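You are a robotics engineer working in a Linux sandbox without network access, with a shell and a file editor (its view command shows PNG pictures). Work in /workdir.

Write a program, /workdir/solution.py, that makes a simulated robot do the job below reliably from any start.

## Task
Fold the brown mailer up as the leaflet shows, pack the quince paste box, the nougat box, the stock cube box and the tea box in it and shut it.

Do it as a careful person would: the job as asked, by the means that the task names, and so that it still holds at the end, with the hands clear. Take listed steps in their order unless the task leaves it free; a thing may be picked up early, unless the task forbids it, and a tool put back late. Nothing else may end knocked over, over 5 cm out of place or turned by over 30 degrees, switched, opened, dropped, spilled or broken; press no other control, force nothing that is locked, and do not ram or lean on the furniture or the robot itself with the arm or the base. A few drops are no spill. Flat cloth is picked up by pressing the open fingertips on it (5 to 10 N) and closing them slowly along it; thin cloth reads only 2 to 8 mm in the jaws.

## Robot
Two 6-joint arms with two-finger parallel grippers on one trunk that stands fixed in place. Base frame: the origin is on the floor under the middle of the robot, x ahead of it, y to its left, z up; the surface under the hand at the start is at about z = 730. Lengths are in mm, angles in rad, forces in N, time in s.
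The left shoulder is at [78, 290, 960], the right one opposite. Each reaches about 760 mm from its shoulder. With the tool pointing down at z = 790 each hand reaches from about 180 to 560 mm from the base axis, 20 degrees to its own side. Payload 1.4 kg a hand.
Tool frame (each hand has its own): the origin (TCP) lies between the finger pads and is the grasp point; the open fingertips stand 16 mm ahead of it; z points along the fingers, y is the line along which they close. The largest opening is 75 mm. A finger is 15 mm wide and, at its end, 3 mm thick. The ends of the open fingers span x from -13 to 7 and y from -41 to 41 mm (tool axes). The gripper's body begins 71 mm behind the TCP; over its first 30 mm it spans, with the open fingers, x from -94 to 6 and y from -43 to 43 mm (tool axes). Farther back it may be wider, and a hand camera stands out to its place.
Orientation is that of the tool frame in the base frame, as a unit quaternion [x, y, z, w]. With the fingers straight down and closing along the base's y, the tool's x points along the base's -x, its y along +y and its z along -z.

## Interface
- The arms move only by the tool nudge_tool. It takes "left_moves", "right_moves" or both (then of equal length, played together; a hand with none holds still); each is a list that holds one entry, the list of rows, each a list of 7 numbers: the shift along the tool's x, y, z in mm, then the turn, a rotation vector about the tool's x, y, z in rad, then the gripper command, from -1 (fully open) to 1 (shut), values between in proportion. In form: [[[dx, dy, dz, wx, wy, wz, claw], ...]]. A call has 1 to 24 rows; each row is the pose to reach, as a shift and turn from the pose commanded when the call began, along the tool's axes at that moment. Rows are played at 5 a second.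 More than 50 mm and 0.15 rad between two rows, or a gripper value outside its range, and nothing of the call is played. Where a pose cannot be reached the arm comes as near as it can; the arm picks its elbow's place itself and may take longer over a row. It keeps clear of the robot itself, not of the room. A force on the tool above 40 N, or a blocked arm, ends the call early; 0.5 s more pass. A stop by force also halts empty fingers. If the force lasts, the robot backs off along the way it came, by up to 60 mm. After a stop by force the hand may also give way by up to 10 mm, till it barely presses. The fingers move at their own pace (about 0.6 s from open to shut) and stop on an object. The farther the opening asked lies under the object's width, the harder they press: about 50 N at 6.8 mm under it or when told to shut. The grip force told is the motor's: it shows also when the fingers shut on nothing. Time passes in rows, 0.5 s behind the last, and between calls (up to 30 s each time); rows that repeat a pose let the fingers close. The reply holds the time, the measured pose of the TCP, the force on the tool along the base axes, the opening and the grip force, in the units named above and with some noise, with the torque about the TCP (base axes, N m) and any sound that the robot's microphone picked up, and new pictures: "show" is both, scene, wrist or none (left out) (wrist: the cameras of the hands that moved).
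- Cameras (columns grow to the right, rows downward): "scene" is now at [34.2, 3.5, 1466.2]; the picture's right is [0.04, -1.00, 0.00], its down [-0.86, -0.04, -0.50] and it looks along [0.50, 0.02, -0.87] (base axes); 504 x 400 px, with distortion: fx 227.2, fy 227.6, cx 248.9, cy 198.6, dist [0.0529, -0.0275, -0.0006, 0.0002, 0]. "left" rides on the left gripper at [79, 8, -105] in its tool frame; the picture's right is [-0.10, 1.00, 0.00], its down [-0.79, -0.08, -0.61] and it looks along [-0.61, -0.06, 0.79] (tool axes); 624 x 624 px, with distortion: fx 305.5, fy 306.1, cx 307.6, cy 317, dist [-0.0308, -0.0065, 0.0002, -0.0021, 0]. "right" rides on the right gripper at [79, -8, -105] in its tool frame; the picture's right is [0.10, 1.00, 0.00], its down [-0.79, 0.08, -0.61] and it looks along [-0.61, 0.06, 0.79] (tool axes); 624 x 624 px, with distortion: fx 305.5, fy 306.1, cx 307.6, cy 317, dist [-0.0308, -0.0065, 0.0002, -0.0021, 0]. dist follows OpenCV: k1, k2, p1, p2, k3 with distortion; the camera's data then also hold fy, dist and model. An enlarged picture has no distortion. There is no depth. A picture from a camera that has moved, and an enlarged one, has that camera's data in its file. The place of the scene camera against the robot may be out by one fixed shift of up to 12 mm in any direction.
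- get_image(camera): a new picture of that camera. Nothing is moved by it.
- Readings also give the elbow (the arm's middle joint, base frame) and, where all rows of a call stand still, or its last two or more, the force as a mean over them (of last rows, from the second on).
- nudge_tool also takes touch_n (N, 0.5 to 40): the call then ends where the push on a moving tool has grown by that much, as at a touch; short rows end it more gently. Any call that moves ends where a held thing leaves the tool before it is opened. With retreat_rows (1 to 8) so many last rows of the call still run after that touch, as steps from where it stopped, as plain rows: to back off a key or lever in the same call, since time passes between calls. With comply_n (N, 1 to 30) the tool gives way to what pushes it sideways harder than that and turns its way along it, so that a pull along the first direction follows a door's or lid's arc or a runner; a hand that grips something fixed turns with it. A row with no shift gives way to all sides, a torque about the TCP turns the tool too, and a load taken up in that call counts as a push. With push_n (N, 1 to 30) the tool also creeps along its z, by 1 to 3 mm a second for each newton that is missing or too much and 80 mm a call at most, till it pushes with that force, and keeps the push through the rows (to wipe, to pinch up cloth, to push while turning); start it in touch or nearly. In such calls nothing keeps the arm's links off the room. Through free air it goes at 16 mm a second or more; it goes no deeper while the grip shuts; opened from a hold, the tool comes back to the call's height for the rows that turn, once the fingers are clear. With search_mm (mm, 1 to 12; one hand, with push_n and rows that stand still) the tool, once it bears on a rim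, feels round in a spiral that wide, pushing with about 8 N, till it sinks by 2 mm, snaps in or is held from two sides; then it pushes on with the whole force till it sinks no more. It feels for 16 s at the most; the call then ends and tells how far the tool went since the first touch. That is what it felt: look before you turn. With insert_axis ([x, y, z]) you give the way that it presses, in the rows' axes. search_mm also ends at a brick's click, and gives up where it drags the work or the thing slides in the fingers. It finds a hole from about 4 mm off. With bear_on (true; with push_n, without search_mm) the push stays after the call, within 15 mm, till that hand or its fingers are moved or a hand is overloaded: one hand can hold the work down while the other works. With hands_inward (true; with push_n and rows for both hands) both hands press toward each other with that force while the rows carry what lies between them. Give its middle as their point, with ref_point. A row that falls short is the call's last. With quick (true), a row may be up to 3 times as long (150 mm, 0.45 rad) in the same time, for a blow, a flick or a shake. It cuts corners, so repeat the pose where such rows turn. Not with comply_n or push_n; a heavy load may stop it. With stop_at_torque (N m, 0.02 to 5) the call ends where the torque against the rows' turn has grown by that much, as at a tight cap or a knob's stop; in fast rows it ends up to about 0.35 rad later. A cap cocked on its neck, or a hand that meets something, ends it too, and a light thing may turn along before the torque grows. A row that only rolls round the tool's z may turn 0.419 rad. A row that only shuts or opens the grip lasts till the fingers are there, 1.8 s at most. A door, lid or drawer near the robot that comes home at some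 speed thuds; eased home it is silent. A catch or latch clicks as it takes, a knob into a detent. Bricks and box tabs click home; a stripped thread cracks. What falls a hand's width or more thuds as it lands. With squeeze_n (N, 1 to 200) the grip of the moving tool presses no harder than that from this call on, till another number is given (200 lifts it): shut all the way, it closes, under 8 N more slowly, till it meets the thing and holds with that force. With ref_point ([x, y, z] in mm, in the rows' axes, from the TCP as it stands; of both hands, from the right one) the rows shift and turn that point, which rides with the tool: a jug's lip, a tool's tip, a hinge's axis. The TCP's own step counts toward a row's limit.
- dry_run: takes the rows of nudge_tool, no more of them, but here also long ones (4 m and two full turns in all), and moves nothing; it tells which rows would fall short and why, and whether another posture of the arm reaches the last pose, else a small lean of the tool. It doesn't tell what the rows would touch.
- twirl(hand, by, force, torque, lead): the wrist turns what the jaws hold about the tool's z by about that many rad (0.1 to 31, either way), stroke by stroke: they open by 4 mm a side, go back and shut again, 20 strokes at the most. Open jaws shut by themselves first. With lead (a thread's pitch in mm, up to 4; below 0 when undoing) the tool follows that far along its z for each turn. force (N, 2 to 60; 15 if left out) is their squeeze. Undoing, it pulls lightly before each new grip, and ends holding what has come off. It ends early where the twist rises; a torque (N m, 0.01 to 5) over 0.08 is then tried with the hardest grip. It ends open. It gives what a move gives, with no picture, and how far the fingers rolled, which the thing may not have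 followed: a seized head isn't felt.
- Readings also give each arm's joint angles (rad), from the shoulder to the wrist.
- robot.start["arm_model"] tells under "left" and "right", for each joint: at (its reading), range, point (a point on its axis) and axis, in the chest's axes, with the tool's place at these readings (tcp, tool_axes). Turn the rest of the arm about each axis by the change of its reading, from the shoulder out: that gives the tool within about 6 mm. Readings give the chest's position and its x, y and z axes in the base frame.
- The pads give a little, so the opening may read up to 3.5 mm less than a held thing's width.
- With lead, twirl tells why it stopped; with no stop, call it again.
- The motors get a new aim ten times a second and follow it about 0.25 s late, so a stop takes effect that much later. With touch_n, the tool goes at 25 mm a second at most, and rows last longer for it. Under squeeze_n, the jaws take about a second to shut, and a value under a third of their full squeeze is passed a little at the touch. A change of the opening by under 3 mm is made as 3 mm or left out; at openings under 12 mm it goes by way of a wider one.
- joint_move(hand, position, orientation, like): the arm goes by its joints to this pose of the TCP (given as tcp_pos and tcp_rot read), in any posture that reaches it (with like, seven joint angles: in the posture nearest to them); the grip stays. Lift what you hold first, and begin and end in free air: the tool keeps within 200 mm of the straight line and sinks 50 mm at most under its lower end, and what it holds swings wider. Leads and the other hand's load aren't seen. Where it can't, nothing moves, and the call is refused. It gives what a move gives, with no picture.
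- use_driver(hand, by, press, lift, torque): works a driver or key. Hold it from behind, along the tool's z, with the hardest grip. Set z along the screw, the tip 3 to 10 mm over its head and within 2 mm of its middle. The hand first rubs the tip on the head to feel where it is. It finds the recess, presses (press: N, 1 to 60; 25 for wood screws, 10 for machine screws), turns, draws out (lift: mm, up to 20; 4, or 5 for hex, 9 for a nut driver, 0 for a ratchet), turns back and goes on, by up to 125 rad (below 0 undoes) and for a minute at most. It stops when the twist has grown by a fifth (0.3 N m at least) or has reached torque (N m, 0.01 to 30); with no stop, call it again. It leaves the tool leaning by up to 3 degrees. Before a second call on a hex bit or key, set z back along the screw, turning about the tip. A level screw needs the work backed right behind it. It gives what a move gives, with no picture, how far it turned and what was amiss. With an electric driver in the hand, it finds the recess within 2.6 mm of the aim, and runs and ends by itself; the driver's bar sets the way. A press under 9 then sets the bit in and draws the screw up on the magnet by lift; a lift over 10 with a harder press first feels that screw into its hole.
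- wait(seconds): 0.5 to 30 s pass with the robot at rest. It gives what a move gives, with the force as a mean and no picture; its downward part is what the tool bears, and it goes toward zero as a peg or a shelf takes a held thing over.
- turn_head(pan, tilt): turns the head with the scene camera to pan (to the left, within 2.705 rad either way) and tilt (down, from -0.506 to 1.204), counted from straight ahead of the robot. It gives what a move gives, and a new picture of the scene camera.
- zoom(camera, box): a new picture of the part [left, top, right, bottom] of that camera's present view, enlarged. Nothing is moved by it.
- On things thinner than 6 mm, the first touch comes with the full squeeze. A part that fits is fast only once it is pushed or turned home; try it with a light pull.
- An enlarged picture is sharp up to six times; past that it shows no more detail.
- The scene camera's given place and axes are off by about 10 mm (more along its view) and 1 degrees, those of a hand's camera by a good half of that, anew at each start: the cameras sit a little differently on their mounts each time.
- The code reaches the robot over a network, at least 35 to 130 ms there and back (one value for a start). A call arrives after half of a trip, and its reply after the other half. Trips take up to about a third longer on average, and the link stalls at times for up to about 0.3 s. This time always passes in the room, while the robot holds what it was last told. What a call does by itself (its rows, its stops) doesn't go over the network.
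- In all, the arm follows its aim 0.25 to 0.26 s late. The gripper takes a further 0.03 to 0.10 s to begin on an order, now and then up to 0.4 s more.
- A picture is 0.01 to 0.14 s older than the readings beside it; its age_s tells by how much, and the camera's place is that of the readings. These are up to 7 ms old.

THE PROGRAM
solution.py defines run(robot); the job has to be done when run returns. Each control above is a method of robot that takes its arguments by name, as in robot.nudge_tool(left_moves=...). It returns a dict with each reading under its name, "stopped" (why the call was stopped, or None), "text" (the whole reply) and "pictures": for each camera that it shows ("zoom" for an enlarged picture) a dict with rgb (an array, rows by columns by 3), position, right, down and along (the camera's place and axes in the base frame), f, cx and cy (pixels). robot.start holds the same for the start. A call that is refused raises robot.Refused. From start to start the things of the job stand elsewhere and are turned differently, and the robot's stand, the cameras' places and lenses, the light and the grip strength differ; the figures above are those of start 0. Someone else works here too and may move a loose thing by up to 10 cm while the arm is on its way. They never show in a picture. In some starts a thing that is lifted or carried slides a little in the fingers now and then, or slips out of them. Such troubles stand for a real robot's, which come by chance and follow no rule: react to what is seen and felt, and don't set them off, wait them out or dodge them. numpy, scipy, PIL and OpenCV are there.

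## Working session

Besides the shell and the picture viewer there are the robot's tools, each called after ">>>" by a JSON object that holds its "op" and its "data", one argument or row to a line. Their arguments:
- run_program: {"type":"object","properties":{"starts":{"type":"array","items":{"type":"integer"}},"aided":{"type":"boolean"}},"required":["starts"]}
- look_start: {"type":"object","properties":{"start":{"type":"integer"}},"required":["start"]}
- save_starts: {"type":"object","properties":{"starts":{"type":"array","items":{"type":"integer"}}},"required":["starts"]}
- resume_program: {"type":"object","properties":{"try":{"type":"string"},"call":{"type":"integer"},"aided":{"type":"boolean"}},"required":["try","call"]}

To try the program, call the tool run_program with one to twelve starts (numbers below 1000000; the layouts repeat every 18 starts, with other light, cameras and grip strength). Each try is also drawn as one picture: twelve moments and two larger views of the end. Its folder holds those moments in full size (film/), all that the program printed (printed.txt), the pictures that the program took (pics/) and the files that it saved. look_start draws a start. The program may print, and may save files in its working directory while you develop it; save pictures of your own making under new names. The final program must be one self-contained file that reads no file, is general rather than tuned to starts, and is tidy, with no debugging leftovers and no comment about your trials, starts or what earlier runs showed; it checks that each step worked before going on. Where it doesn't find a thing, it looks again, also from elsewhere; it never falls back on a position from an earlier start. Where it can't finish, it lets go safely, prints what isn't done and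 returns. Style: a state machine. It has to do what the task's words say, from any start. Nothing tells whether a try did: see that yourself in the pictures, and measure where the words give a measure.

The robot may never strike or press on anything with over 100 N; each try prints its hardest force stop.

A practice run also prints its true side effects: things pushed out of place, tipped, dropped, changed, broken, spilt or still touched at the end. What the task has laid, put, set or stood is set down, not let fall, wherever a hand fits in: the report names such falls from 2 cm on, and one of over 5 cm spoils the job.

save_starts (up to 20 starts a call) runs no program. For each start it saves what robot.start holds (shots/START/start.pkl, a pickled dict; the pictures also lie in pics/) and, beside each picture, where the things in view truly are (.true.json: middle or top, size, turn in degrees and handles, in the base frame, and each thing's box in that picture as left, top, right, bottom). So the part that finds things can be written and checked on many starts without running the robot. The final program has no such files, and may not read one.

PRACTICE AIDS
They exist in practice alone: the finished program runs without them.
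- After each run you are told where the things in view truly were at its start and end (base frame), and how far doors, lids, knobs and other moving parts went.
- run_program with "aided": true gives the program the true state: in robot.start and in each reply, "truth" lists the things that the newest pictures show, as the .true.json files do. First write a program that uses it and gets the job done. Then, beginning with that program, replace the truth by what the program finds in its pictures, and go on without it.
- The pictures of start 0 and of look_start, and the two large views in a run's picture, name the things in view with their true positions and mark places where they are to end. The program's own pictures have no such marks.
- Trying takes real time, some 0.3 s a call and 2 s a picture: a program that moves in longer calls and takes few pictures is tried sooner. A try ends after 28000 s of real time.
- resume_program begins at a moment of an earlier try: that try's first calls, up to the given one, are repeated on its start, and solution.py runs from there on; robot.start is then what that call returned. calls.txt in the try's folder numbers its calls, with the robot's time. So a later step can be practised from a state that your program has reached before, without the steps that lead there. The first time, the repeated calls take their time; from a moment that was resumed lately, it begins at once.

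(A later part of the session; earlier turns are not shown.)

```bash
cd /workdir/dev; cat c_rig.py i_bench.py
```

```text
# ---------------------------------------------------------------- both arms

class Trouble(Exception):
    """A step did not go as planned."""


def body_room(balls):
    """Clearance of the balls from the plate that carries the arms."""
    outside = np.c_[balls[:, 0] - 160, np.abs(balls[:, 2] - 842) - 12].clip(0)
    return (np.linalg.norm(outside, axis=1) - balls[:, 3]).min()


def room_between(a, b):
    return (np.linalg.norm(a[:, None, :3] - b[None, :, :3], axis=2) - a[:, None, 3] - b[None, :, 3]).min()


def wrench(force):
    """A force, with or without a moment, as six numbers."""
    return np.r_[force, np.zeros(6 - len(force))]


def row_of(start, aim, opening):
    step = inv(start) @ aim
    return [*step[:3, 3].tolist(), *log(step[:3, :3]).tolist(), 1 - opening / 37.5]


class Frame:
    """Axes in which tool poses and forces are given; with side -1 they are mirrored from right to left."""

    def __init__(self, origin=np.eye(4), side=1):
        self.origin, self.side = origin @ np.diag([side, 1, 1, 1.0]), side

    def pose(self, T):
        return self.origin @ T @ np.diag([1, self.side, 1, 1.0])

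    def load(self, force):
        R, force = self.origin[:3, :3], wrench(force)
        return np.r_[R @ force[:3], self.side * R @ force[3:]]


class Track:
    """A motion of one hand under construction: rows of joint readings, finger opening and fingertip force."""

    def __init__(self, arm, frame=Frame()):
        self.arm, self.frame, self.rows = arm, frame, []
        self.q, self.opening, self.force = arm.q, arm.opening, arm.force

    def add(self, q, opening=None, force=None):
        self.q = q
        self.opening = self.opening if opening is None else opening
        self.force = self.force if force is None else force
        self.rows.append((self.q, self.opening, self.force))
        return self

    def hold(self, rows=1, opening=None):
        for _ in range(rows):
            self.add(self.q, opening)
        return self

    def press(self, force, rows=3):
        """Changes the force evenly, staying in place."""
        for f in np.linspace(self.force, self.frame.load(force), rows + 1)[1:]:
            self.add(self.q, force=f)
        return self

    def line(self, *poses, step=30.0, turn=0.11, opening=None, force=None):
        """Straight lines through the poses; the opening and the force change evenly along the first one."""
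        for B in map(self.frame.pose, poses):
            A, first = self.arm.tool(self.q), np.r_[self.opening, self.force]
            last = np.r_[self.opening if opening is None else opening, self.force if force is None else self.frame.load(force)]
            distance, angle = gap(A, B)
            n = max(1, math.ceil(max(distance / step, angle / turn) - 1e-3))
            for i in range(1, n + 1):
                q, miss = self.arm.solve(blend(A, B, i / n), self.q)
                if miss > 3:
                    raise Trouble(f"the {self.arm.hand} hand cannot reach {B[:3, 3].round()}")
                now = first + (last - first) * i / n
                self.add(q, now[0], now[1:])
        return self

    def swing(self, goal, opening=None):
        """A move joint by joint to a pose or to joint readings."""
        if np.shape(goal) == (4, 4):
            T = self.frame.pose(goal)
            goal, miss = self.arm.solve(T)
            if miss > 3:
                raise Trouble(f"the {self.arm.hand} hand cannot reach {T[:3, 3].round()}")
        first = self.q
        tools = [self.arm.nominal(first + (goal - first) * t) for t in np.linspace(0, 1, 9)]
        pace = max(max(d / 38, a / 0.115) for d, a in (gap(A, B) for A, B in zip(tools, tools[1:])))
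        n = max(1, math.ceil(8 * max(pace, np.abs(goal - first).max() / 8 / 0.2)))
        for i in range(1, n + 1):
            self.add(first + (goal - first) * i / n, opening)
        return self


class Rig:
    """Sends tracks to the robot, making up for joint friction, and takes pictures."""

    def __init__(self, robot):
        self.robot, self.reply, self.clicks = robot, robot.start, 0
        self.arms = {hand: Arm(hand, robot.start) for hand in SIDE}
        self.scene = {k: v for k, v in robot.start["pictures"]["scene"].items() if k != "rgb"}
        self.size = robot.start["pictures"]["scene"]["rgb"].shape[1::-1]
        self.eye, self.white = camera_pose(self.scene), {}      # the table's tint in each hand's camera

    def track(self, hand, frame=Frame()):
        return Track(self.arms[hand], frame)

    def play(self, *tracks, show=None, carrying=False, **options):
        """Plays the tracks together; raises Trouble where a call is stopped or falls short.

        Card that gives way between the fingers stops a call like a dropped thing, and a crease that snaps stops it like
        a blow; then the rows go on."""
        tracks = [t for t in tracks if t.rows]
        sent = {hand: arm.aim for hand, arm in self.arms.items()}
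        rows, patience = self.aims(tracks), 8
        while rows:
            part = self.in_steps(sent, rows)
            moves = {hand + "_moves": [[row_of(sent[hand], *row[hand]) for row, _ in part]] for hand in rows[0]}
            rows = rows[part[-1][1]:]
            self.reply = self.robot.nudge_tool(**moves, **options, show=show if show and not rows else "none")
            sent.update({hand: aim for hand, (aim, _) in part[-1][0].items()})
            stopped, text = self.reply["stopped"], self.reply["text"]
            self.clicks += sum(line.count("click") for line in text.split("\n") if line.startswith("heard"))
            if not stopped and "out of reach" not in text:
                continue
            row = re.search(r"row (\d+)", stopped or "")
            patience -= 9 if carrying or not row else 1 if "held thing" in stopped else 4 if "force" in stopped else 9
            if patience < 0:
                for hand in SIDE if stopped else moves:
                    self.take_over(self.arms[hand.split("_")[0]])
                raise Trouble("a move was cut short: " + (stopped or "a pose was out of reach"))
            sent = {hand: read_pose(self.reply, hand) for hand in SIDE}
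            played = [row for row, _ in part]
            nearest = np.argmin([max(gap(sent[hand], aim)[0] for hand, (aim, _) in row.items()) for row in played[:int(row.group(1))]])
            first = min(int(row.group(1)), len(played) - 1) if "held thing" in stopped else nearest
            still = {hand: (arm.aim, arm.opening) for hand, arm in self.arms.items()}
            rows = [{**still, **row} for row in played[first:] + rows]
        return self.reply

    @staticmethod
    def in_steps(sent, rows):
        """The first rows cut into steps that a row may take, each with the number of rows done by it."""
        part, before = [], sent
        for done, row in enumerate(rows):
            n = math.ceil(max(max(d / 48, a / 0.143, 1) for d, a in (gap(before[hand], row[hand][0]) for hand in row)))
            part += [({hand: (blend(before[hand], aim, j / n), w) for hand, (aim, w) in row.items()}, done + (j == n))
                     for j in range(1, n + 1)]
            before = {hand: aim for hand, (aim, _) in row.items()}
        return part[:24]

    @staticmethod
    def aims(tracks):
        """Row by row, the pose and opening to command for each hand."""
        rows = []
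        for i in range(max((len(t.rows) for t in tracks), default=0)):
            for track in tracks:
                arm = track.arm
                arm.q, arm.opening, arm.force = track.rows[min(i, len(track.rows) - 1)]
                q = arm.q + arm.strain(arm.q, arm.force) + arm.trim
                arm.lead = np.clip(arm.lead + (q - arm.sent) / (0.5 * FRICTION), -1, 1)
                arm.sent, arm.aim = q, arm.nominal(q + FRICTION * arm.lead)
            rows.append({t.arm.hand: (t.arm.aim, t.arm.opening) for t in tracks})
        return rows

    def take_over(self, arm):
        """Goes on from where the arm reads to be."""
        arm.q, arm.aim = arm.read_joints(self.reply), read_pose(self.reply, arm.hand)
        arm.sent, arm.lead, arm.force, arm.trim = arm.q, np.zeros(6), np.zeros(6), np.zeros(6)

    def correct(self, hand, gain=0.7):
        """From the next row on, aims the joints past their goals by a share of what they last fell short."""
        arm = self.arms[hand]
        arm.trim = np.clip(arm.trim + gain * (arm.q - arm.read_joints(self.reply)), -TRIM, TRIM)

    def where(self, hand):
        """The true pose of the tool by the last readings."""
        arm = self.arms[hand]
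        return arm.tool(arm.read_joints(self.reply))

    def width(self, hand):
        return self.reply[hand + "_gripper_width"]

    def lag(self, hand):
        """How far the tool is from where it is wanted."""
        return self.where(hand)[:3, 3] - self.arms[hand].tool()[:3, 3]

    def look(self, points, margin=20.0):
        """An enlarged scene picture that holds these points."""
        corners = np.concatenate([np.reshape(points, (-1, 3)) + d for d in np.r_[np.eye(3), -np.eye(3)] * margin])
        xy = project(self.scene, self.eye, corners)
        size = np.array(self.size, float)
        half = size / 2 * np.clip((np.ptp(xy, axis=0) / size).max(), 1 / 6, 1)
        middle = np.clip((xy.min(0) + xy.max(0)) / 2, half, size - half)
        box = np.r_[middle - half, middle + half].round().astype(int).tolist()
        balls = np.concatenate([arm.balls(arm.q, arm.opening) for arm in self.arms.values()])
        return View(self.robot.zoom(camera="scene", box=box)["pictures"]["zoom"], self.eye, balls)

    def hand_view(self, hand):
        """The picture of that hand's camera in the last reply."""
        arm = self.arms[hand]
        view = View(self.reply["pictures"][hand], self.where(hand) @ arm.lens, white=self.white.get(hand))
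        view.joints = arm.read_joints(self.reply)
        return view



# ---------------------------------------------------------------- knowing where things are, and free ways between them

TABLE_TOP = [(x, y, TABLE) for x in (150, 800) for y in (-650, 650)]
Hold = namedtuple("Hold", "hand side u r")          # a pinch on the front wall


def park_pose(hand):
    return pose(DOWN, (290, 470 * SIDE[hand], 960))


class Bench:
    """The things on the table as last seen, and moves of the hands among them."""

    def __init__(self, robot):
        self.rig, self.table = Rig(robot), None
        self.base, self.angles = None, {}           # the mailer's pose and the angles of its panels
        self.boxes, self.packed = {}, {}            # poses of the boxes on the table, and of those in the mailer in its axes
        self.hold = None

    def frame(self, hand, side=None):
        """The mailer's axes for a hand that works from its own side, or from this one."""
        return Frame(self.base, side or -SIDE[hand])

    def track(self, hand, side=None):
        return self.rig.track(hand, self.frame(hand, side))

    def locate(self, *loose):
        """Finds the mailer and the angles of the loose panels anew; gives how far it is from where it was thought."""
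        view = self.rig.look(corners(self.base, self.angles), 15)
        found = fit_mailer(view, self.base, self.angles, loose)
        if found[2] < 0.72:
            view = self.rig.look(corners(self.base, self.angles), 110)
            rough = spot_mailer(view, self.base, self.angles) if self.angles else spot_blank(self.rig.look(TABLE_TOP))[0]
            view = self.rig.look(corners(rough, self.angles), 15)
            found = max(found, fit_mailer(view, rough, self.angles, loose), key=lambda fit: fit[2])
        if found[2] < 0.45:
            raise Trouble("the mailer is not seen as it should be")
        before = corners(self.base, self.angles)
        distance = np.linalg.norm(corners(found[0], self.angles) - before, axis=1).mean()
        self.base, self.angles = found[:2]
        if self.hold:
            frame = self.frame(self.hold.hand, self.hold.side)
            self.hold = self.hold._replace(u=carry(inv(frame.origin) @ self.rig.where(self.hold.hand), TIP)[0])
        return distance

    def undisturbed(self):
        """Whether the mailer still stands where it was seen; if not, it is found anew."""
        before = self.base, self.angles, self.hold
        if self.locate() > 6:
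            return False
        self.base, self.angles, self.hold = before
        return True

    def still_shows(self, panel, *angles):
        """Whether the panel shows at one of these angles instead of the one it should have."""
        view = self.rig.look(corners(self.base, {**self.angles, panel: angles[0]}), 25)
        return max(card_shown(view, self.base, self.angles, panel, angle) for angle in angles) > 0.6

    def find_box(self, name):
        """Finds a box on the table: from the head, and failing that with the hand cameras from either side."""
        near = spot_box(self.rig.look(TABLE_TOP), name)
        box = None if near is None else fit_box(self.rig.look(near, 75), name, near)
        for hand, y in (("left", 200), ("right", -200), ("left", 430), ("right", -430)):
            if box is None:
                self.rig.play(self.reach(hand, pose(tilted(0, 30), (330, y, 980)), 75).hold(2), show="wrist")
                view = self.rig.hand_view(hand)
                near = spot_box(view, name)
                box = None if near is None else fit_box(view, name, near)
                self.park(hand)
        if box is None:
            raise Trouble(f"the {name} is not found")
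        self.boxes[name] = box

    def room(self, arm, q, opening):
        """The clearance of an arm at these joints from all that is known to stand about."""
        balls, other = arm.balls(q, opening), self.rig.arms[OTHER[arm.hand]]
        boxes = {**self.boxes, **{name: self.base @ box for name, box in self.packed.items()}}
        return min(body_room(balls), (balls[:, 2] - balls[:, 3]).min() - TABLE,
                   room_between(balls, other.balls(other.q, other.opening)) - 10,
                   self.table.before_leaflet(balls, balls[:, 3]),
                   room_to_panels(balls, panel_poses(self.base, self.angles)),
                   *[room_between(balls, box_balls(name, box)) + 10 for name, box in boxes.items()])

    def reachable(self, hand, *poses, opening=0):
        """Whether the hand reaches all these poses, clear of the robot and the leaflet."""
        arm = self.rig.arms[hand]
        for T in poses:
            q, miss = arm.solve(T)
            balls = arm.balls(q, opening)
            if miss > 1 or body_room(balls) < 22 or self.table.before_leaflet(balls, balls[:, 3]) < 5:
                return False
        return True

    def reach(self, hand, goal, opening, frame=Frame()):
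        """A track through free air to the pose."""
        arm, goal = self.rig.arms[hand], frame.pose(goal)
        end, miss = arm.solve(goal)
        if miss > 3:
            raise Trouble(f"the {hand} hand cannot reach {goal[:3, 3].round()}")
        wide = max(opening, arm.opening)
        ends, known = [(q, self.room(arm, q, wide)) for q in (arm.q, end)], {}

        def lack(a, b):
            """By how much the way between two postures comes too close to something."""
            key = a.tobytes() + b.tobytes()
            if key not in known:
                known[key] = max(min(25, *[room - 3 + 25 * np.abs(q - at).max() for at, room in ends]) - self.room(arm, q, wide)
                                 for q in np.linspace(a, b, 2 + int(np.abs(b - a).max() / 0.08))[1:])
            return known[key]

        def ways_off(q):
            T = arm.tool(q)
            steps = [UP * h + np.array([0, arm.side * y, 0]) - T[:3, 2] * back for h, y, back in
                     ((0, 0, 70), (90, 0, 0), (40, 90, 30), (170, 40, 0), (60, 190, 0))]
            return [[]] + [[arm.solve(shifted(T, d), q)[0]] for d in steps]

        aside = [[]] + [[arm.solve(pose(tilted(0, 25), (x, arm.side * y, z)))[0]] for x, y, z in ((300, 330, 930), (330, 180, 1020))]
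        leaving, coming = ways_off(arm.q), ways_off(end)
        paths = [[arm.q, *a, *m, *b, end] for a in leaving for m in aside for b in coming]
        best = (np.inf, None)
        for path in sorted(paths, key=lambda p: (np.abs(np.diff(p, axis=0)) * (2, 2, 2, 1, 1, 0.5)).max(1).sum() + 0.05 * len(p)):
            if all(lack(a, b) < best[0] for a, b in zip(path, path[1:])):
                best = max(lack(a, b) for a, b in zip(path, path[1:])), path
                if best[0] <= 0:
                    break
        if best[0] > 15:
            raise Trouble(f"the {hand} hand finds no free way to {goal[:3, 3].round()}")
        track = self.rig.track(hand, frame)
        for q in best[1][1:]:
            track.swing(q, opening)
        return track

    def approach(self, hand, goal, opening, side=None):
        """Brings the hand to a pose in the mailer's axes, and again if the mailer was moved meanwhile."""
        for _ in range(3):
            self.rig.play(self.reach(hand, goal, opening, self.frame(hand, side)))
            if self.hold or self.undisturbed():
                return self.track(hand, side)
        raise Trouble("the mailer does not stay where it is")

    def park(self, *hands):
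        for hand in hands:
            self.rig.play(self.reach(hand, park_pose(hand), 75))

    def check_pinch(self, hand, what):
        if not 1.0 < self.rig.width(hand) < 4.5:
            raise Trouble(f"the {hand} hand has missed the {what}")

    def holding(self, angle, down=0, moment=0, lift=0):
        """A track on which the holding hand keeps the front wall at this angle and presses the base down, or lifts it."""
        hand, side, u, r = self.hold
        track = self.rig.track(hand, Frame(shifted(self.base, UP * lift), side))
        return track.line(front_grip(angle, u, r), force=front_load(angle, -down * UP, moment, r), step=8)

    def take_hold(self, hand):
        """Pinches the front wall on the hand's own side, above the boxes if there are any."""
        tilt, (u, r) = max(self.angles.get("base", 0), 0), (45, 41) if self.packed else (56, 24)
        angle = self.angles["front"] + self.angles.get("base", 0)
        track = self.approach(hand, front_grip(angle, u, 85, tilt), 30 if self.packed else 40)
        self.rig.play(track.line(front_grip(angle, u, r, tilt), step=12).hold(1).hold(4, 0))
        self.check_pinch(hand, "front wall")
        self.hold = Hold(hand, -SIDE[hand], u, r)
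        self.rig.play(self.holding(89, 4, 100))
        self.angles.update(base=0, front=89)

    def let_go(self, angle):
        """Lets the front wall go at its resting angle and parks the hand."""
        hand, _, u, _ = self.hold
        self.rig.play(self.holding(angle).hold(3, 30).line(front_grip(angle, u, 90)))
        self.hold, self.angles["front"] = None, angle
        self.park(hand)

    def bring(self, *goals):
        """Takes the mailer through these poses by its front wall."""
        hand, side, u, r = self.hold
        lift = UP * (3 if self.packed else 8)
        track = self.holding(89, lift=lift[2])
        for goal in goals:
            distance, angle = gap(self.base, goal)
            for share in np.linspace(0, 1, 2 + int(max(distance / 20, angle / 0.08)))[1:]:
                track.frame = Frame(shifted(blend(self.base, goal, share), lift), side)
                track.line(front_grip(89, u, r))
            self.base = goal
        track.frame = Frame(self.base, side)
        self.rig.play(track.hold(1).line(front_grip(89, u, r), step=4).hold(1))
        self.check_pinch(hand, "front wall")
        self.angles["front"] = 89

    def pick(self, name, hand, choose_grasp):
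        """Lifts a box off the table, by the grasp in its axes that choose_grasp gives for its pose."""
        rig, width = self.rig, BOXES[name][1]
        for _ in range(3):
            box = self.boxes[name]
            grasp = choose_grasp(box)
            rig.play(self.reach(hand, shifted(box @ grasp, UP * 45), min(75, width + 28)).hold(2), show="wrist")
            seen = fit_box(rig.hand_view(hand), name, np.r_[box[:2, 3], TABLE])
            if seen is None:
                self.park(hand)
                self.find_box(name)
                continue
            self.boxes[name] = seen = like(seen, box)
            if gap(seen, box)[0] < 12 and gap(seen, box)[1] < 0.15:
                break
        else:
            raise Trouble(f"the {name} is not where it was seen")
        rig.play(rig.track(hand).line(shifted(seen @ grasp, UP * 25), seen @ grasp, step=12).hold(1).hold(4, width - 7))
        if abs(rig.width(hand) - width + 1) > 3.5:
            raise Trouble(f"the {hand} hand has missed the {name}")
        del self.boxes[name]
        rig.arms[hand].cargo = box_balls(name, inv(grasp))
        rig.play(rig.track(hand).line(shifted(seen @ grasp, UP * 35), step=15), carrying=True)
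        return grasp

    def grasp_seen(self, name, hand, grasp):
        """The grasp on the carried box as the hand's last picture shows it."""
        tool = self.rig.where(hand)
        box = tool @ inv(grasp)
        seen = fit_box(self.rig.hand_view(hand), name, box[:3, 3] - UP * BOXES[name][2] / 2)
        if abs(self.rig.width(hand) - BOXES[name][1] + 1) > 3.5:
            raise Trouble(f"the {name} has slipped out of the fingers")
        if seen is None:
            return grasp
        return shifted(grasp, (inv(like(seen, box)) @ tool)[:3, 3] * (1, 0, 0) - grasp[:3, 3] * (1, 0, 0))

    def set_down(self, hand, tool):
        """Lowers the carried box till the tool has this pose."""
        self.rig.play(self.rig.track(hand).line(shifted(tool, UP * 12), step=12).hold(1).line(tool, step=4).hold(2), carrying=True)
        self.rig.arms[hand].cargo = np.zeros((0, 4))
```

```bash
cd /workdir/dev; cat z_dev.py; cat res.sh lg.sh lg2.sh build.sh; cat /tmp/x.py; cat /tmp/set.py
```

```text
# ================================================================ development harness
import pickle, time, os, traceback
from PIL import Image
np.set_printoptions(precision=1, suppress=True, linewidth=190)
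SHORT = {'front wall':'front','back wall':'back','lid':'lid','tuck flap':'tuck'}
for _h in SIDE:
    SHORT.update({_h+' outer wall':_h+' outer',_h+' wall top':_h+' top',_h+' inner wall':_h+' inner',_h+' lid wing':_h+' wing',_h+' front ear':_h+' front ear',_h+' back ear':_h+' back ear'})
def abbr(n): return n.replace('left ','L').replace('right ','R').replace('front ear','fe').replace('back ear','be')
LOG = open('log.txt', 'w')
def note(*a): print(*a, file=LOG, flush=True)
class Counted:
    def __init__(s, robot, n=0):
        s.r = robot; s.n = n; s.start = robot.start; s.Refused = robot.Refused; s.last = robot.start; s.time = 0; s.pics = []
    def __getattr__(s, name):
        f = getattr(s.r, name)
        def g(**k):
            s.n += 1
            r = f(**k); s.time = r.get('time', s.time)
            if r.get('truth') and r.get('pictures'): s.last = r
            ex = [l for l in r['text'].split('\n') if not l.startswith(('left_','right_','time','chest','head','left joints','right joints')) and l.strip() and name!='dry_run']
            if ex and name not in ('zoom','get_image'): note('   <%d>'%s.n, ' | '.join(ex)[:300])
            return r
        return g
def truth(reply):
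    th = {t['name']: t for t in reply.get('truth', [])}
    return th, {SHORT[n[13:]]: t['now'] for n, t in th.items() if 'now' in t and n[13:] in SHORT}
def say(rig, tag=''):
    th, ang = truth(rig.robot.last); m = th.get('brown mailer', {})
    note(f'[{rig.robot.n}] {tag}', m.get('centre'), m.get('yaw'), m.get('tilt'), ' '.join(f'{abbr(n)}={a:.{DIG[0]}f}' for n, a in sorted(ang.items()) if abs(a) > 1.2))
def sketch(view, im, base=None, ang={}, col=(0,255,255)):
    for n, T in panel_poses(base, ang).items():
        P = np.array(PANELS[n][3], float); P = np.c_[P, np.zeros(len(P))]
        cv2.polylines(im, [np.round(view.project(carry(T, P)) * 8).astype('i4')], True, col, 1, cv2.LINE_AA, 3)
def keep(rig, im, tag):
    im = (255 * (im / 255.) ** .75).astype('u1'); im = cv2.resize(im, (int(400*im.shape[1]/im.shape[0]),400), interpolation=cv2.INTER_AREA)
    cv2.putText(im, f'{rig.robot.n} {tag}', (4, 16), 0, .55, (255, 255, 0), 2); Image.fromarray(im).save(f'k{rig.robot.n:04d}_{tag.split()[0]}.jpg', quality=90)
def checkpoint(job, state):
    r = job.rig.robot; job.rig.robot = None; rep = job.rig.reply
    job.rig.reply = {k: v for k, v in rep.items() if k != 'pictures'}
    st = dict(job=dict(job.__dict__, rig=None, table=job.table and job.table.__dict__, hold=job.hold and tuple(job.hold)), rig=dict(job.rig.__dict__, arms=None), arms={h: dict(a.__dict__) for h, a in job.rig.arms.items()}, n=r.n, state=state)
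    pickle.dump(st, open(f'ck{r.n:04d}_{state}.pkl', 'wb')); job.rig.robot = r; job.rig.reply = rep
def restore(robot, path):
    st = pickle.load(open(path, 'rb'))
    def mk(c, d): o = c.__new__(c); o.__dict__.update(d); return o
    job = Job.__new__(Job); job.rig = mk(Rig, st['rig']); job.rig.arms = {h: mk(Arm, d) for h, d in st['arms'].items()}
    rig = job.rig; job.__dict__.update(st['job']); job.rig = rig
    job.table = job.table and mk(Table, job.table); job.hold = job.hold and Hold(*job.hold)
    job.rig.robot = Counted(robot, st['n']); return job, st['state']
STATE = ['']; DIG = [0]
def wrap_method(cls, name, after):
    f = getattr(cls, name)
    def g(self, *a, **k):
        r = f(self, *a, **k); after(self, r, *a, **k); return r
    setattr(cls, name, g)
def after_look(rig, v, *a):
    rig.robot.view = v; pickle.dump(dict(lens=v.lens, png=cv2.imencode('.png', v.rgb)[1], camera=v.camera, balls=v.balls), open(f'v{rig.robot.n:04d}.pkl', 'wb'))
wrap_method(Rig, 'hand_view', after_look)
wrap_method(Rig, 'look', after_look)
def after_locate(job, d, *loose):
    v = job.rig.robot.view; im = v.rgb.copy(); sketch(v, im, job.base, job.angles); keep(job.rig, im, STATE[0] + ' locate')
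    say(job.rig, f'  locate {job.base[:2, 3]} turn {turn_of(job.base):.1f} d={d:.1f} share={SHARE[0]:.2f} ' + ' '.join(f'{k}={job.angles[k]:.0f}' for k in loose) + ' | true')
wrap_method(Bench, 'locate', after_locate)
SHARE = [0]; _fit_mailer = fit_mailer
def fit_mailer(*a, **k):
    r = _fit_mailer(*a, **k); SHARE[0] = r[2]; return r
_fit_box = fit_box
def fit_box(view, name, near):
    r = _fit_box(view, name, near); t = truth(RIG[0].robot.last)[0].get(name, {})
    note(f'[{RIG[0].robot.n}]   fit_box', name, None if r is None else (r[:3, 3], round(math.degrees(yaw_of(r)), 1)), '| true', t.get('centre'), t.get('yaw'), t.get('tilt'))
    if 'dist' in view.lens or r is None:
        im = view.rgb.copy()
        if r is not None:
            L, W, H = BOXES[name]; cv2.polylines(im, [view.project(carry(r, [(a*L/2, b*W/2, H/2) for a, b in ((1,1),(1,-1),(-1,-1),(-1,1))])).round().astype('i4')], True, (0,255,255), 1)
        keep(RIG[0], im, STATE[0] + ' box')
    return r
_calibrate = calibrate
def calibrate(arm, views):
    r = _calibrate(arm, views); note('   calibrate', arm.hand, len(views), r); return r
def after_play(rig, reply, *tracks, **k):
    moving = {t.arm.hand: len(t.rows) for t in tracks if t.rows}
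    B = JOB[0].base[:3, :3] if JOB[0].base is not None else np.eye(3)
    note(f'[{rig.robot.n}]  ', [f for f in traceback.extract_stack() if f.name not in ('g', 'after_play', 'fine')][-1].name, ' '.join(f"{h[0]}:{moving.get(h, 0)} w={rig.width(h):.1f} lag={(rig.lag(h) @ B).round().astype(int)} F={(np.array(reply[h + '_contact_force']) @ B).round().astype(int)}" for h in SIDE if h in moving or rig.arms[h].force.any()))
    if STATE[0] in WATCH:
        job = JOB[0]; v = rig.look(corners(job.base, job.angles), 40); keep(rig, v.rgb, STATE[0] + ' watch'); say(rig, '  watch')
wrap_method(Rig, 'play', after_play)
_play = Rig.play
def fine(rig, *tracks, **k):
    n = FINE.get(STATE[0]); tracks = [t for t in tracks if t.rows]
    if not n: return _play(rig, *tracks, **k)
    for i in range(0, max(len(t.rows) for t in tracks), n):
        parts = [Track(t.arm) for t in tracks]
        for p, t in zip(parts, tracks): p.rows = t.rows[i:i + n] or t.rows[-1:]
        r = _play(rig, *parts, **k)
    return r
Rig.play = fine; FINE = {}
RIG = [None]; JOB = [None]; RESUME = None; STOP = None; WATCH = ()
def enter(job, state):
    STATE[0] = state; checkpoint(job, state); note(f'== {state} call {job.rig.robot.n} t={job.rig.robot.time:.0f} cpu={time.process_time():.0f}')
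    if state == STOP: raise KeyboardInterrupt
for _s in STATES:
    def _mk(_s=_s, f=getattr(Job, _s)):
        def g(self):
            enter(self, _s)
            try: return f(self)
            except Exception as e:
                where = ','.join(f'{fr.name}:{fr.lineno}' for fr in traceback.extract_tb(e.__traceback__)[1:] if fr.name != 'g')
                note('!!', _s, repr(e), where); print('!!', self.rig.robot.n, _s, str(e)[:110], where[-60:])
                if self.base is not None:
                    v = self.rig.look(corners(self.base, self.angles), 80); keep(self.rig, v.rgb, _s + ' FAIL'); say(self.rig, 'FAIL')
                raise
        return g
    setattr(Job, _s, _mk())
def run(robot):
    if RESUME: job, state = restore(robot, RESUME)
    else: job, state = Job(Counted(robot)), 'survey'
    RIG[0], JOB[0] = job.rig, job
    try: work(job, state)
    except KeyboardInterrupt: pass
    v = job.rig.look(corners(job.base, job.angles), 60); keep(job.rig, v.rgb, 'end'); say(job.rig, 'END'); note('time', job.rig.robot.time)
# res.sh RUN CALL 'python settings'
f=$(ls /workdir/runs/$1*/ck$(printf %04d $2)_*.pkl | tail -1)
echo "RESUME='$f'; $3" > /tmp/set.py; sh /workdir/dev/build.sh z_dev.py /tmp/set.py; echo $f
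cat /workdir/runs/$1*/log.txt | grep -v "held thing left the tool; the commanded pose is now the measured one$" | sed -E 's/ l:0 w=2.2 lag=[^F]*F=\[[^]]*\]//; s/ r:0 w=2.2 lag=[^F]*F=\[[^]]*\]//; s/\.0([],  ])/\1/g; s/ [LR]wing=-?[12](\.[0-9])?\b//g' | cut -c1-${2:-200}
sh /workdir/dev/lg.sh $1 ${2:-200} | sed -E 's/\[4[0-9]+, [-0-9]+, 73[0-9]\] -?[0-9]+ 0 //'
cd /workdir/dev; cat a_math.py b_arm.py c_rig.py d_view.py e_blank.py e_room.py f_cal.py f_boxes.py g_table.py h_poses.py i_bench.py j_job.py k_run.py > lib.py; cat lib.py "$@" > ../solution.py; python3 -m py_compile ../solution.py
def run(robot):
    DIG[0]=1
    job, state = restore(robot, RESUME); RIG[0], JOB[0] = job.rig, job; rig=job.rig; self=job; rig.robot.n=192
    hand = self.side_hand(); rig.reply = robot.start; rig.take_over(rig.arms[hand]); rig.arms[hand].opening = 0
    def tell(tag):
        v = rig.look(corners(job.base, job.angles), 10); say(rig, f'{tag} clicks {rig.clicks} S={rig.reply[hand + "_finger_force"]} tip {carry(inv(job.base) @ rig.where(hand), TIP).round()}')
    def peek(tag):
        p = rig.robot.get_image(camera='left')['pictures']['left']; cam = rig.where('left') @ rig.arms['left'].lens
        x, y = project(p, cam, carry(job.base, (90, 5, 32))).round().astype(int).tolist()
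        Image.fromarray(rig.robot.zoom(camera='left', box=[x - 75, y - 75, x + 75, y + 75])['pictures']['zoom']['rgb']).save(f'z_{tag}.png')
    peek('a')
    def top(w, u=88): return touching(from_side(90, 27), TIP, (u, 0, w))
    rig.play(self.track(hand).line(top(68)).hold(2)); rig.correct(hand, 1); rig.play(self.track(hand).hold(2)); tell('over')
    for F in (4, 10, 18, 26):
        rig.play(self.track(hand).line(top(60), step=3, force=(-0.15 * F, 0.15 * F, -F)).hold(1)); tell(f'top{F}')
        if F == 10: peek('b')
    rig.play(self.track(hand).press(SLACK).line(top(90))); tell('off'); peek('c')
RESUME='/workdir/runs/087_start11/ck0161_roll_side.pkl'
```

```bash
cd /workdir/dev; cat a_math.py b_arm.py d_view.py
```

```text
import itertools
import math
import re
from collections import namedtuple

import cv2
import numpy as np
from scipy.ndimage import map_coordinates
from scipy.optimize import least_squares
from scipy.spatial.transform import Rotation

TABLE = 730.0
UP = np.array([0.0, 0.0, 1.0])
DOWN = np.diag([-1.0, 1.0, -1.0])
SIDE = {"left": 1, "right": -1}
OTHER = {"left": "right", "right": "left"}


# ---------------------------------------------------------------- geometry

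def unit(v):
    v = np.asarray(v, float)
    return v / np.linalg.norm(v)


def rot(v):
    """Rotation matrix of a rotation vector."""
    return cv2.Rodrigues(np.array(v, float))[0]


def log(R):
    """Rotation vector of a rotation matrix."""
    w = np.array([R[2, 1] - R[1, 2], R[0, 2] - R[2, 0], R[1, 0] - R[0, 1]]) / 2
    s, c = math.sqrt(w @ w), (R[0, 0] + R[1, 1] + R[2, 2] - 1) / 2
    if c < -0.9:
        return Rotation.from_matrix(R).as_rotvec()
    return w if s < 1e-9 else w * (math.atan2(s, c) / s)


def pose(R=None, p=(0, 0, 0)):
    T = np.eye(4)
    if R is not None:
        T[:3, :3] = R
    T[:3, 3] = p
    return T


def inv(T):
    return pose(T[:3, :3].T, -T[:3, :3].T @ T[:3, 3])


def carry(T, P):
    return np.asarray(P, float) @ T[:3, :3].T + T[:3, 3]


def twist(x):
    return pose(rot(x[3:]), x[:3])


def hinge(point, axis, angle):
    R = rot(axis * angle)
    return pose(R, point - R @ point)


def shifted(T, d):
    return pose(T[:3, :3], T[:3, 3] + d)


def blend(A, B, t):
    return pose(rot(log(B[:3, :3] @ A[:3, :3].T) * t) @ A[:3, :3], A[:3, 3] * (1 - t) + B[:3, 3] * t)


def gap(A, B):
    """Distance and angle between two poses."""
    return np.linalg.norm(A[:3, 3] - B[:3, 3]), np.linalg.norm(log(A[:3, :3].T @ B[:3, :3]))


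def axes(z, x=None, y=None):
    """Orientation with this z axis and, as nearly as possible, this x or y axis."""
    z = unit(z)
    if x is None:
        x = np.cross(y, z)
    x = unit(x - z * np.dot(x, z))
    return np.c_[x, np.cross(z, x), z]


def flat_pose(x, y, yaw, z):
    return pose(rot([0, 0, yaw]), (x, y, z))


def yaw_of(T):
    return math.atan2(T[1, 0], T[0, 0])


def wrap(a):
    return (a + math.pi) % (2 * math.pi) - math.pi


def cosd(a):
    return math.cos(math.radians(a))


def sind(a):
    return math.sin(math.radians(a))


# ---------------------------------------------------------------- one arm

JOINTS = [0, 1, 3, 4, 5, 6]
REST = np.array([0, 0, np.pi / 2, 0, np.pi / 2, 0])
LINK_MASS = np.array([0.15, 1.47, 0.98, 0.46, 0.35, 0.75])
LINK_CENTRE = np.array([[10, 0, 21], [20, 0, 173], [150, 0, 359], [325, 0, 411], [350, 0, 365], [430, 0, 361.0]])
FLEX = np.radians([0, 0.08, 0, 0.52, 0.9, 0])       # give of each joint under gravity, per N m
STIFFNESS = np.array([80, 80, 80, 10, 10, 10.0])    # of the motors, in N m per rad
FRICTION = np.radians([0.18, 0.55, 0.42, 0.32, 0.42, 0.3])   # how far each joint trails its aim
TRIM = np.array([0.02, 0.02, 0.02, 0.06, 0.06, 0.04])        # the most that is added to it for a shortfall


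def read_pose(reply, hand):
    return pose(Rotation.from_quat(reply[hand + "_tcp_rot"]).as_matrix(), reply[hand + "_tcp_pos"])


def camera_pose(picture):
    return pose(np.c_[unit(picture["right"]), unit(picture["down"]), unit(picture["along"])], picture["position"])


class Arm:
    """Kinematics of an arm as its motors read it, and as it truly is once calibrated."""

    def __init__(self, hand, start):
        self.hand, self.side = hand, SIDE[hand]
        model = start["arm_model"][hand]
        chest = pose(np.array(start["chest axes"]).T.round(), np.round(start["chest position"]))
        at = np.array(model["at"])[JOINTS]
        self.low, self.high = np.array(model["range"])[JOINTS].T
        self.points = carry(chest, np.array(model["point"])[JOINTS])
        self.axes = np.array([unit(a) for a in np.array(model["axis"])[JOINTS]])
        self.tip = chest @ pose(axes(model["tool_axes"][2], x=np.array(model["tool_axes"][0])), model["tcp"])
        links = self.links(2 * REST - at)
        self.points = np.array([carry(L, p) for L, p in zip(links, self.points)])
        self.axes = np.array([(L[:3, :3] @ a).round() for L, a in zip(links, self.axes)])
        self.tip = links[-1] @ self.tip
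        self.tip[:3, :3] = self.tip[:3, :3].round()
        self.root = pose(None, self.points[0])
        self.mount = inv(self.nominal(at)) @ camera_pose(start["pictures"][hand])
        self.set_errors(np.zeros(22))
        self.q = at                                 # the joints as wanted
        self.aim = read_pose(start, hand)           # the pose last commanded
        self.lead = np.zeros(6)                     # the way each joint last went, -1 to 1
        self.force = np.zeros(6)                    # the force and moment that the fingertips are to exert
        self.trim = np.zeros(6)                     # what is added to the joints' aims for a lasting shortfall
        self.sent = at                              # the joints last aimed at, friction aside
        self.opening = float(np.clip(start[hand + "_gripper_width"], 0, 75))
        self.cargo = np.zeros((0, 4))               # balls for a carried box, in the tool's axes

    def set_errors(self, x):
        self.errors = np.array(x)
        self.base = self.root @ twist(x[0:6]) @ inv(self.root)
        self.offset = np.r_[0, x[6:10], 0]
        self.flange = twist(x[10:16])
        self.lens = self.mount @ twist(x[16:22])

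    def links(self, q):
        T, out = np.eye(4), []
        for point, axis, angle in zip(self.points, self.axes, q - REST):
            T = T @ hinge(point, axis, angle)
            out.append(T)
        return out

    def nominal(self, q):
        return self.links(q)[-1] @ self.tip

    def sag(self, q):
        L = np.array(self.links(q))
        R, t = L[:, :3, :3], L[:, :3, 3]
        centre = np.einsum("nij,nj->ni", R, LINK_CENTRE + self.points[0]) + t
        point, axis = np.einsum("nij,nj->ni", R, self.points) + t, np.einsum("nij,nj->ni", R, self.axes)
        weight = LINK_MASS * 9.81e-3
        lever = np.cumsum((centre * weight[:, None])[::-1], 0)[::-1] - point * np.cumsum(weight[::-1])[::-1, None]
        return FLEX * (axis[:, 1] * lever[:, 0] - axis[:, 0] * lever[:, 1])

    def tool(self, q=None):
        q = self.q if q is None else q
        return self.base @ self.nominal(q + self.offset + self.sag(q)) @ self.flange

    def jacobian(self, L, at):
        axis = np.einsum("nij,nj->ni", L[:, :3, :3], self.axes)
        point = np.einsum("nij,nj->ni", L[:, :3, :3], self.points) + L[:, :3, 3]
        return np.cross(axis, at - point).T, axis.T

    def strain(self, q, force):
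        """How far the joints have to be aimed past q for the fingertips to exert this force (N) and moment (N mm)."""
        if not force.any():
            return np.zeros(6)
        L = np.array(self.links(q))
        return np.vstack(self.jacobian(L, carry(L[-1] @ self.tip, (0, 0, 16)))).T @ force / 1000 / STIFFNESS

    def descend(self, goal, q, steps=40):
        """Joints that bring the nominal chain to the goal, and the miss in mm."""
        scale = np.array([1, 1, 1, 200, 200, 200.0])
        for _ in range(steps):
            L = np.array(self.links(q))
            T = L[-1] @ self.tip
            miss = np.r_[goal[:3, 3] - T[:3, 3], log(goal[:3, :3] @ T[:3, :3].T)] * scale
            if np.abs(miss).max() < 0.02:
                break
            J = np.vstack(self.jacobian(L, T[:3, 3])) * scale[:, None]
            step = np.linalg.solve(J.T @ J + 20 * np.eye(6), J.T @ miss)
            q = np.clip(q + step * min(1, 0.4 / np.abs(step).max()), self.low + 0.03, self.high - 0.03)
        return q, np.linalg.norm(miss)

    def solve(self, T, q=None):
        """Joint readings at which the tool truly has the pose T, and the miss in mm."""
        goal = inv(self.base) @ T @ inv(self.flange)
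        if q is None:
            wrist = carry(goal, (-44, 0, -166)) - self.points[0]
            turn = -self.side * math.atan2(wrist[1], wrist[0])
            q = np.array([turn, 0.6, 1.5, 0.6, 1.57, 0])
            q[5] = min(np.linspace(-1.8, 1.8, 5), key=lambda r: gap(self.nominal(np.r_[q[:5], r]), goal)[1])
        else:
            q = q + self.offset
        bent, miss = self.descend(goal, q)
        q = bent - self.offset - self.sag(bent - self.offset)
        return q, miss + 200 * np.abs(q - np.clip(q, self.low + 0.02, self.high - 0.02)).sum()

    def balls(self, q, opening):
        """Balls (x, y, z, radius) that stand for the hand, its camera, the wrist and the forearm."""
        L = [self.base @ T for T in self.links(q + self.offset)]
        tool, w = L[5] @ self.tip @ self.flange, opening / 2
        finger = [(0, 1, 12, 5), (-6, 3, 0, 10), (-14, 6, -18, 14), (-10, 12, -45, 17), (-45, 12, -45, 17), (-78, 13, -56, 16)]
        hand = [(x, s * (y + w), z, r) for x, y, z, r in finger for s in (1, -1)]
        hand += [(x, y, -76, 20) for x in (-10, -44, -78) for y in (-29, 0, 29)]
        hand += [(-44, 0, z, 33) for z in (-105, -135, -170)] + [(x, 0, -105, 8) for x in (5, 25, 45, 62)]
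        hand = np.r_[hand, [(79, 8 * self.side, -105, 18)], self.cargo]
        elbow, wrist, knuckle = carry(L[2], self.points[2]), carry(L[2], self.points[3]), self.points[4]
        rest = [(*carry(L[3], knuckle + UP * h), 38) for h in (0, 28)] + [(*wrist, 48)]
        rest += [(*carry(L[3], knuckle + (-40, 0, -10)), 38)] + [(*(wrist + (elbow - wrist) * t), 48) for t in (0.25, 0.5, 0.75)]
        return np.r_[np.c_[carry(tool, hand[:, :3]), hand[:, 3]], rest]

    def read_joints(self, reply):
        """The joints in a reply, refined by the more finely given poses of the tool and its camera."""
        q = np.array(reply[self.hand + "_joint angles"])[JOINTS]
        T = self.nominal(q)
        T[:3, 3] = reply[self.hand + "_tcp_pos"]
        picture = reply.get("pictures", {}).get(self.hand)
        if picture:
            T[:3, :3] = camera_pose(picture)[:3, :3] @ self.mount[:3, :3].T
        return self.descend(T, q, 3)[0]


# ---------------------------------------------------------------- pictures

TINTS = {"card": (0.20, 0.305), "quince paste box": (0.56, 0.07), "nougat box": (-0.19, -0.26),
         "stock cube box": (0.18, 1.0), "tea box": (-0.29, 0.29)}   # log red/green, log green/blue against the table


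def project(lens, camera, P):
    X = (np.asarray(P, float) - camera[:3, 3]) @ camera[:3, :3]
    z = np.maximum(X[..., 2], 5)
    x, y = X[..., 0] / z, X[..., 1] / z
    if lens.get("dist") is not None:
        k1, k2, p1, p2, k3 = lens["dist"]
        r = np.minimum(x * x + y * y, 2.5)
        g = 1 + r * (k1 + r * (k2 + r * k3))
        x, y = x * g + 2 * p1 * x * y + p2 * (r + 2 * x * x), y * g + p1 * (r + 2 * y * y) + 2 * p2 * x * y
    return np.stack([x * lens["f"] + lens["cx"], y * lens.get("fy", lens["f"]) + lens["cy"]], -1)


def sample(image, xy):
    return map_coordinates(image, [xy[..., 1], xy[..., 0]], order=1, mode="nearest")


class View:
    """A picture with the true pose of its camera."""

    def __init__(self, picture, camera, balls=np.zeros((0, 4)), white=None):
        self.lens = {k: picture[k] for k in ("f", "fy", "cx", "cy", "dist") if k in picture}
        self.rgb, self.camera, self.balls = picture["rgb"], camera, balls
        self.height, self.width = self.rgb.shape[:2]
        smooth = cv2.GaussianBlur(self.rgb.astype("f4"), (0, 0), 0.7)
        self.grey, self.warmth = smooth.mean(2), smooth[..., 0] - smooth[..., 2]
        logs = np.log(smooth + 4)
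        self.chroma = logs[..., :2] - logs[..., 1:]
        self.white = white

    def project(self, P, camera=None):
        return project(self.lens, self.camera if camera is None else camera, P)

    def inside(self, xy, border=3):
        x, y = xy[..., 0], xy[..., 1]
        return (x > border) & (x < self.width - 1 - border) & (y > border) & (y < self.height - 1 - border)

    def in_sight(self, P):
        """Which of the points are neither behind an arm or the arms' plate nor seen close beside them."""
        eye = self.camera[:3, 3]
        rays, to = P - eye, self.balls[:, :3] - eye
        rays /= np.linalg.norm(rays, axis=1)[:, None]
        past_plate = (eye[0] + rays[:, 0] * (854 - eye[2]) / rays[:, 2] > 180) | (eye[0] > 180)
        return ((to * to).sum(1) - (rays @ to.T) ** 2 > (self.balls[:, 3] + 5) ** 2).all(1) & past_plate

    def balance(self):
        """The tint of the table: that of the commonest colourless, not too dark pixels."""
        if self.white is None:
            chroma = self.chroma[::3, ::3][self.grey[::3, ::3] > 0.6 * np.median(self.grey)]
            chroma = chroma[chroma.sum(1) < np.percentile(chroma.sum(1), 8) + 0.25]
            self.white = np.median(chroma, 0)
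        return self.white

    def likeness(self, name):
        """Per pixel, 1 for the tint of this thing and 0 for colourless or other tints."""
        tint, chroma = np.array(TINTS[name], "f4"), self.chroma - self.balance()
        size = np.linalg.norm(tint)
        along = chroma @ tint / size ** 2
        across = np.abs(chroma[..., 0] * tint[1] - chroma[..., 1] * tint[0]) / size
        if name == "card":
            fits = np.clip((2.1 - along) / 0.3, 0, 1) * np.clip((0.144 - across) / 0.05, 0, 1)
        else:
            fits = np.clip((0.1 + 0.15 * size * along - across) / 0.05, 0, 1)
        return (np.clip((along - 0.35) / 0.3, 0, 1) * fits).astype("f4")

    def from_above(self, image, x, y, z, yaw=0.0):
        """The image laid on a level plane; rows follow x and columns y, both turned by yaw."""
        X, Y = np.meshgrid(x, y, indexing="ij")
        xy = self.project(np.stack([X, Y, np.full(X.shape, z)], -1) @ rot([0, 0, yaw]).T).astype("f4")
        return cv2.remap(image, xy[..., 0], xy[..., 1], cv2.INTER_LINEAR)
```

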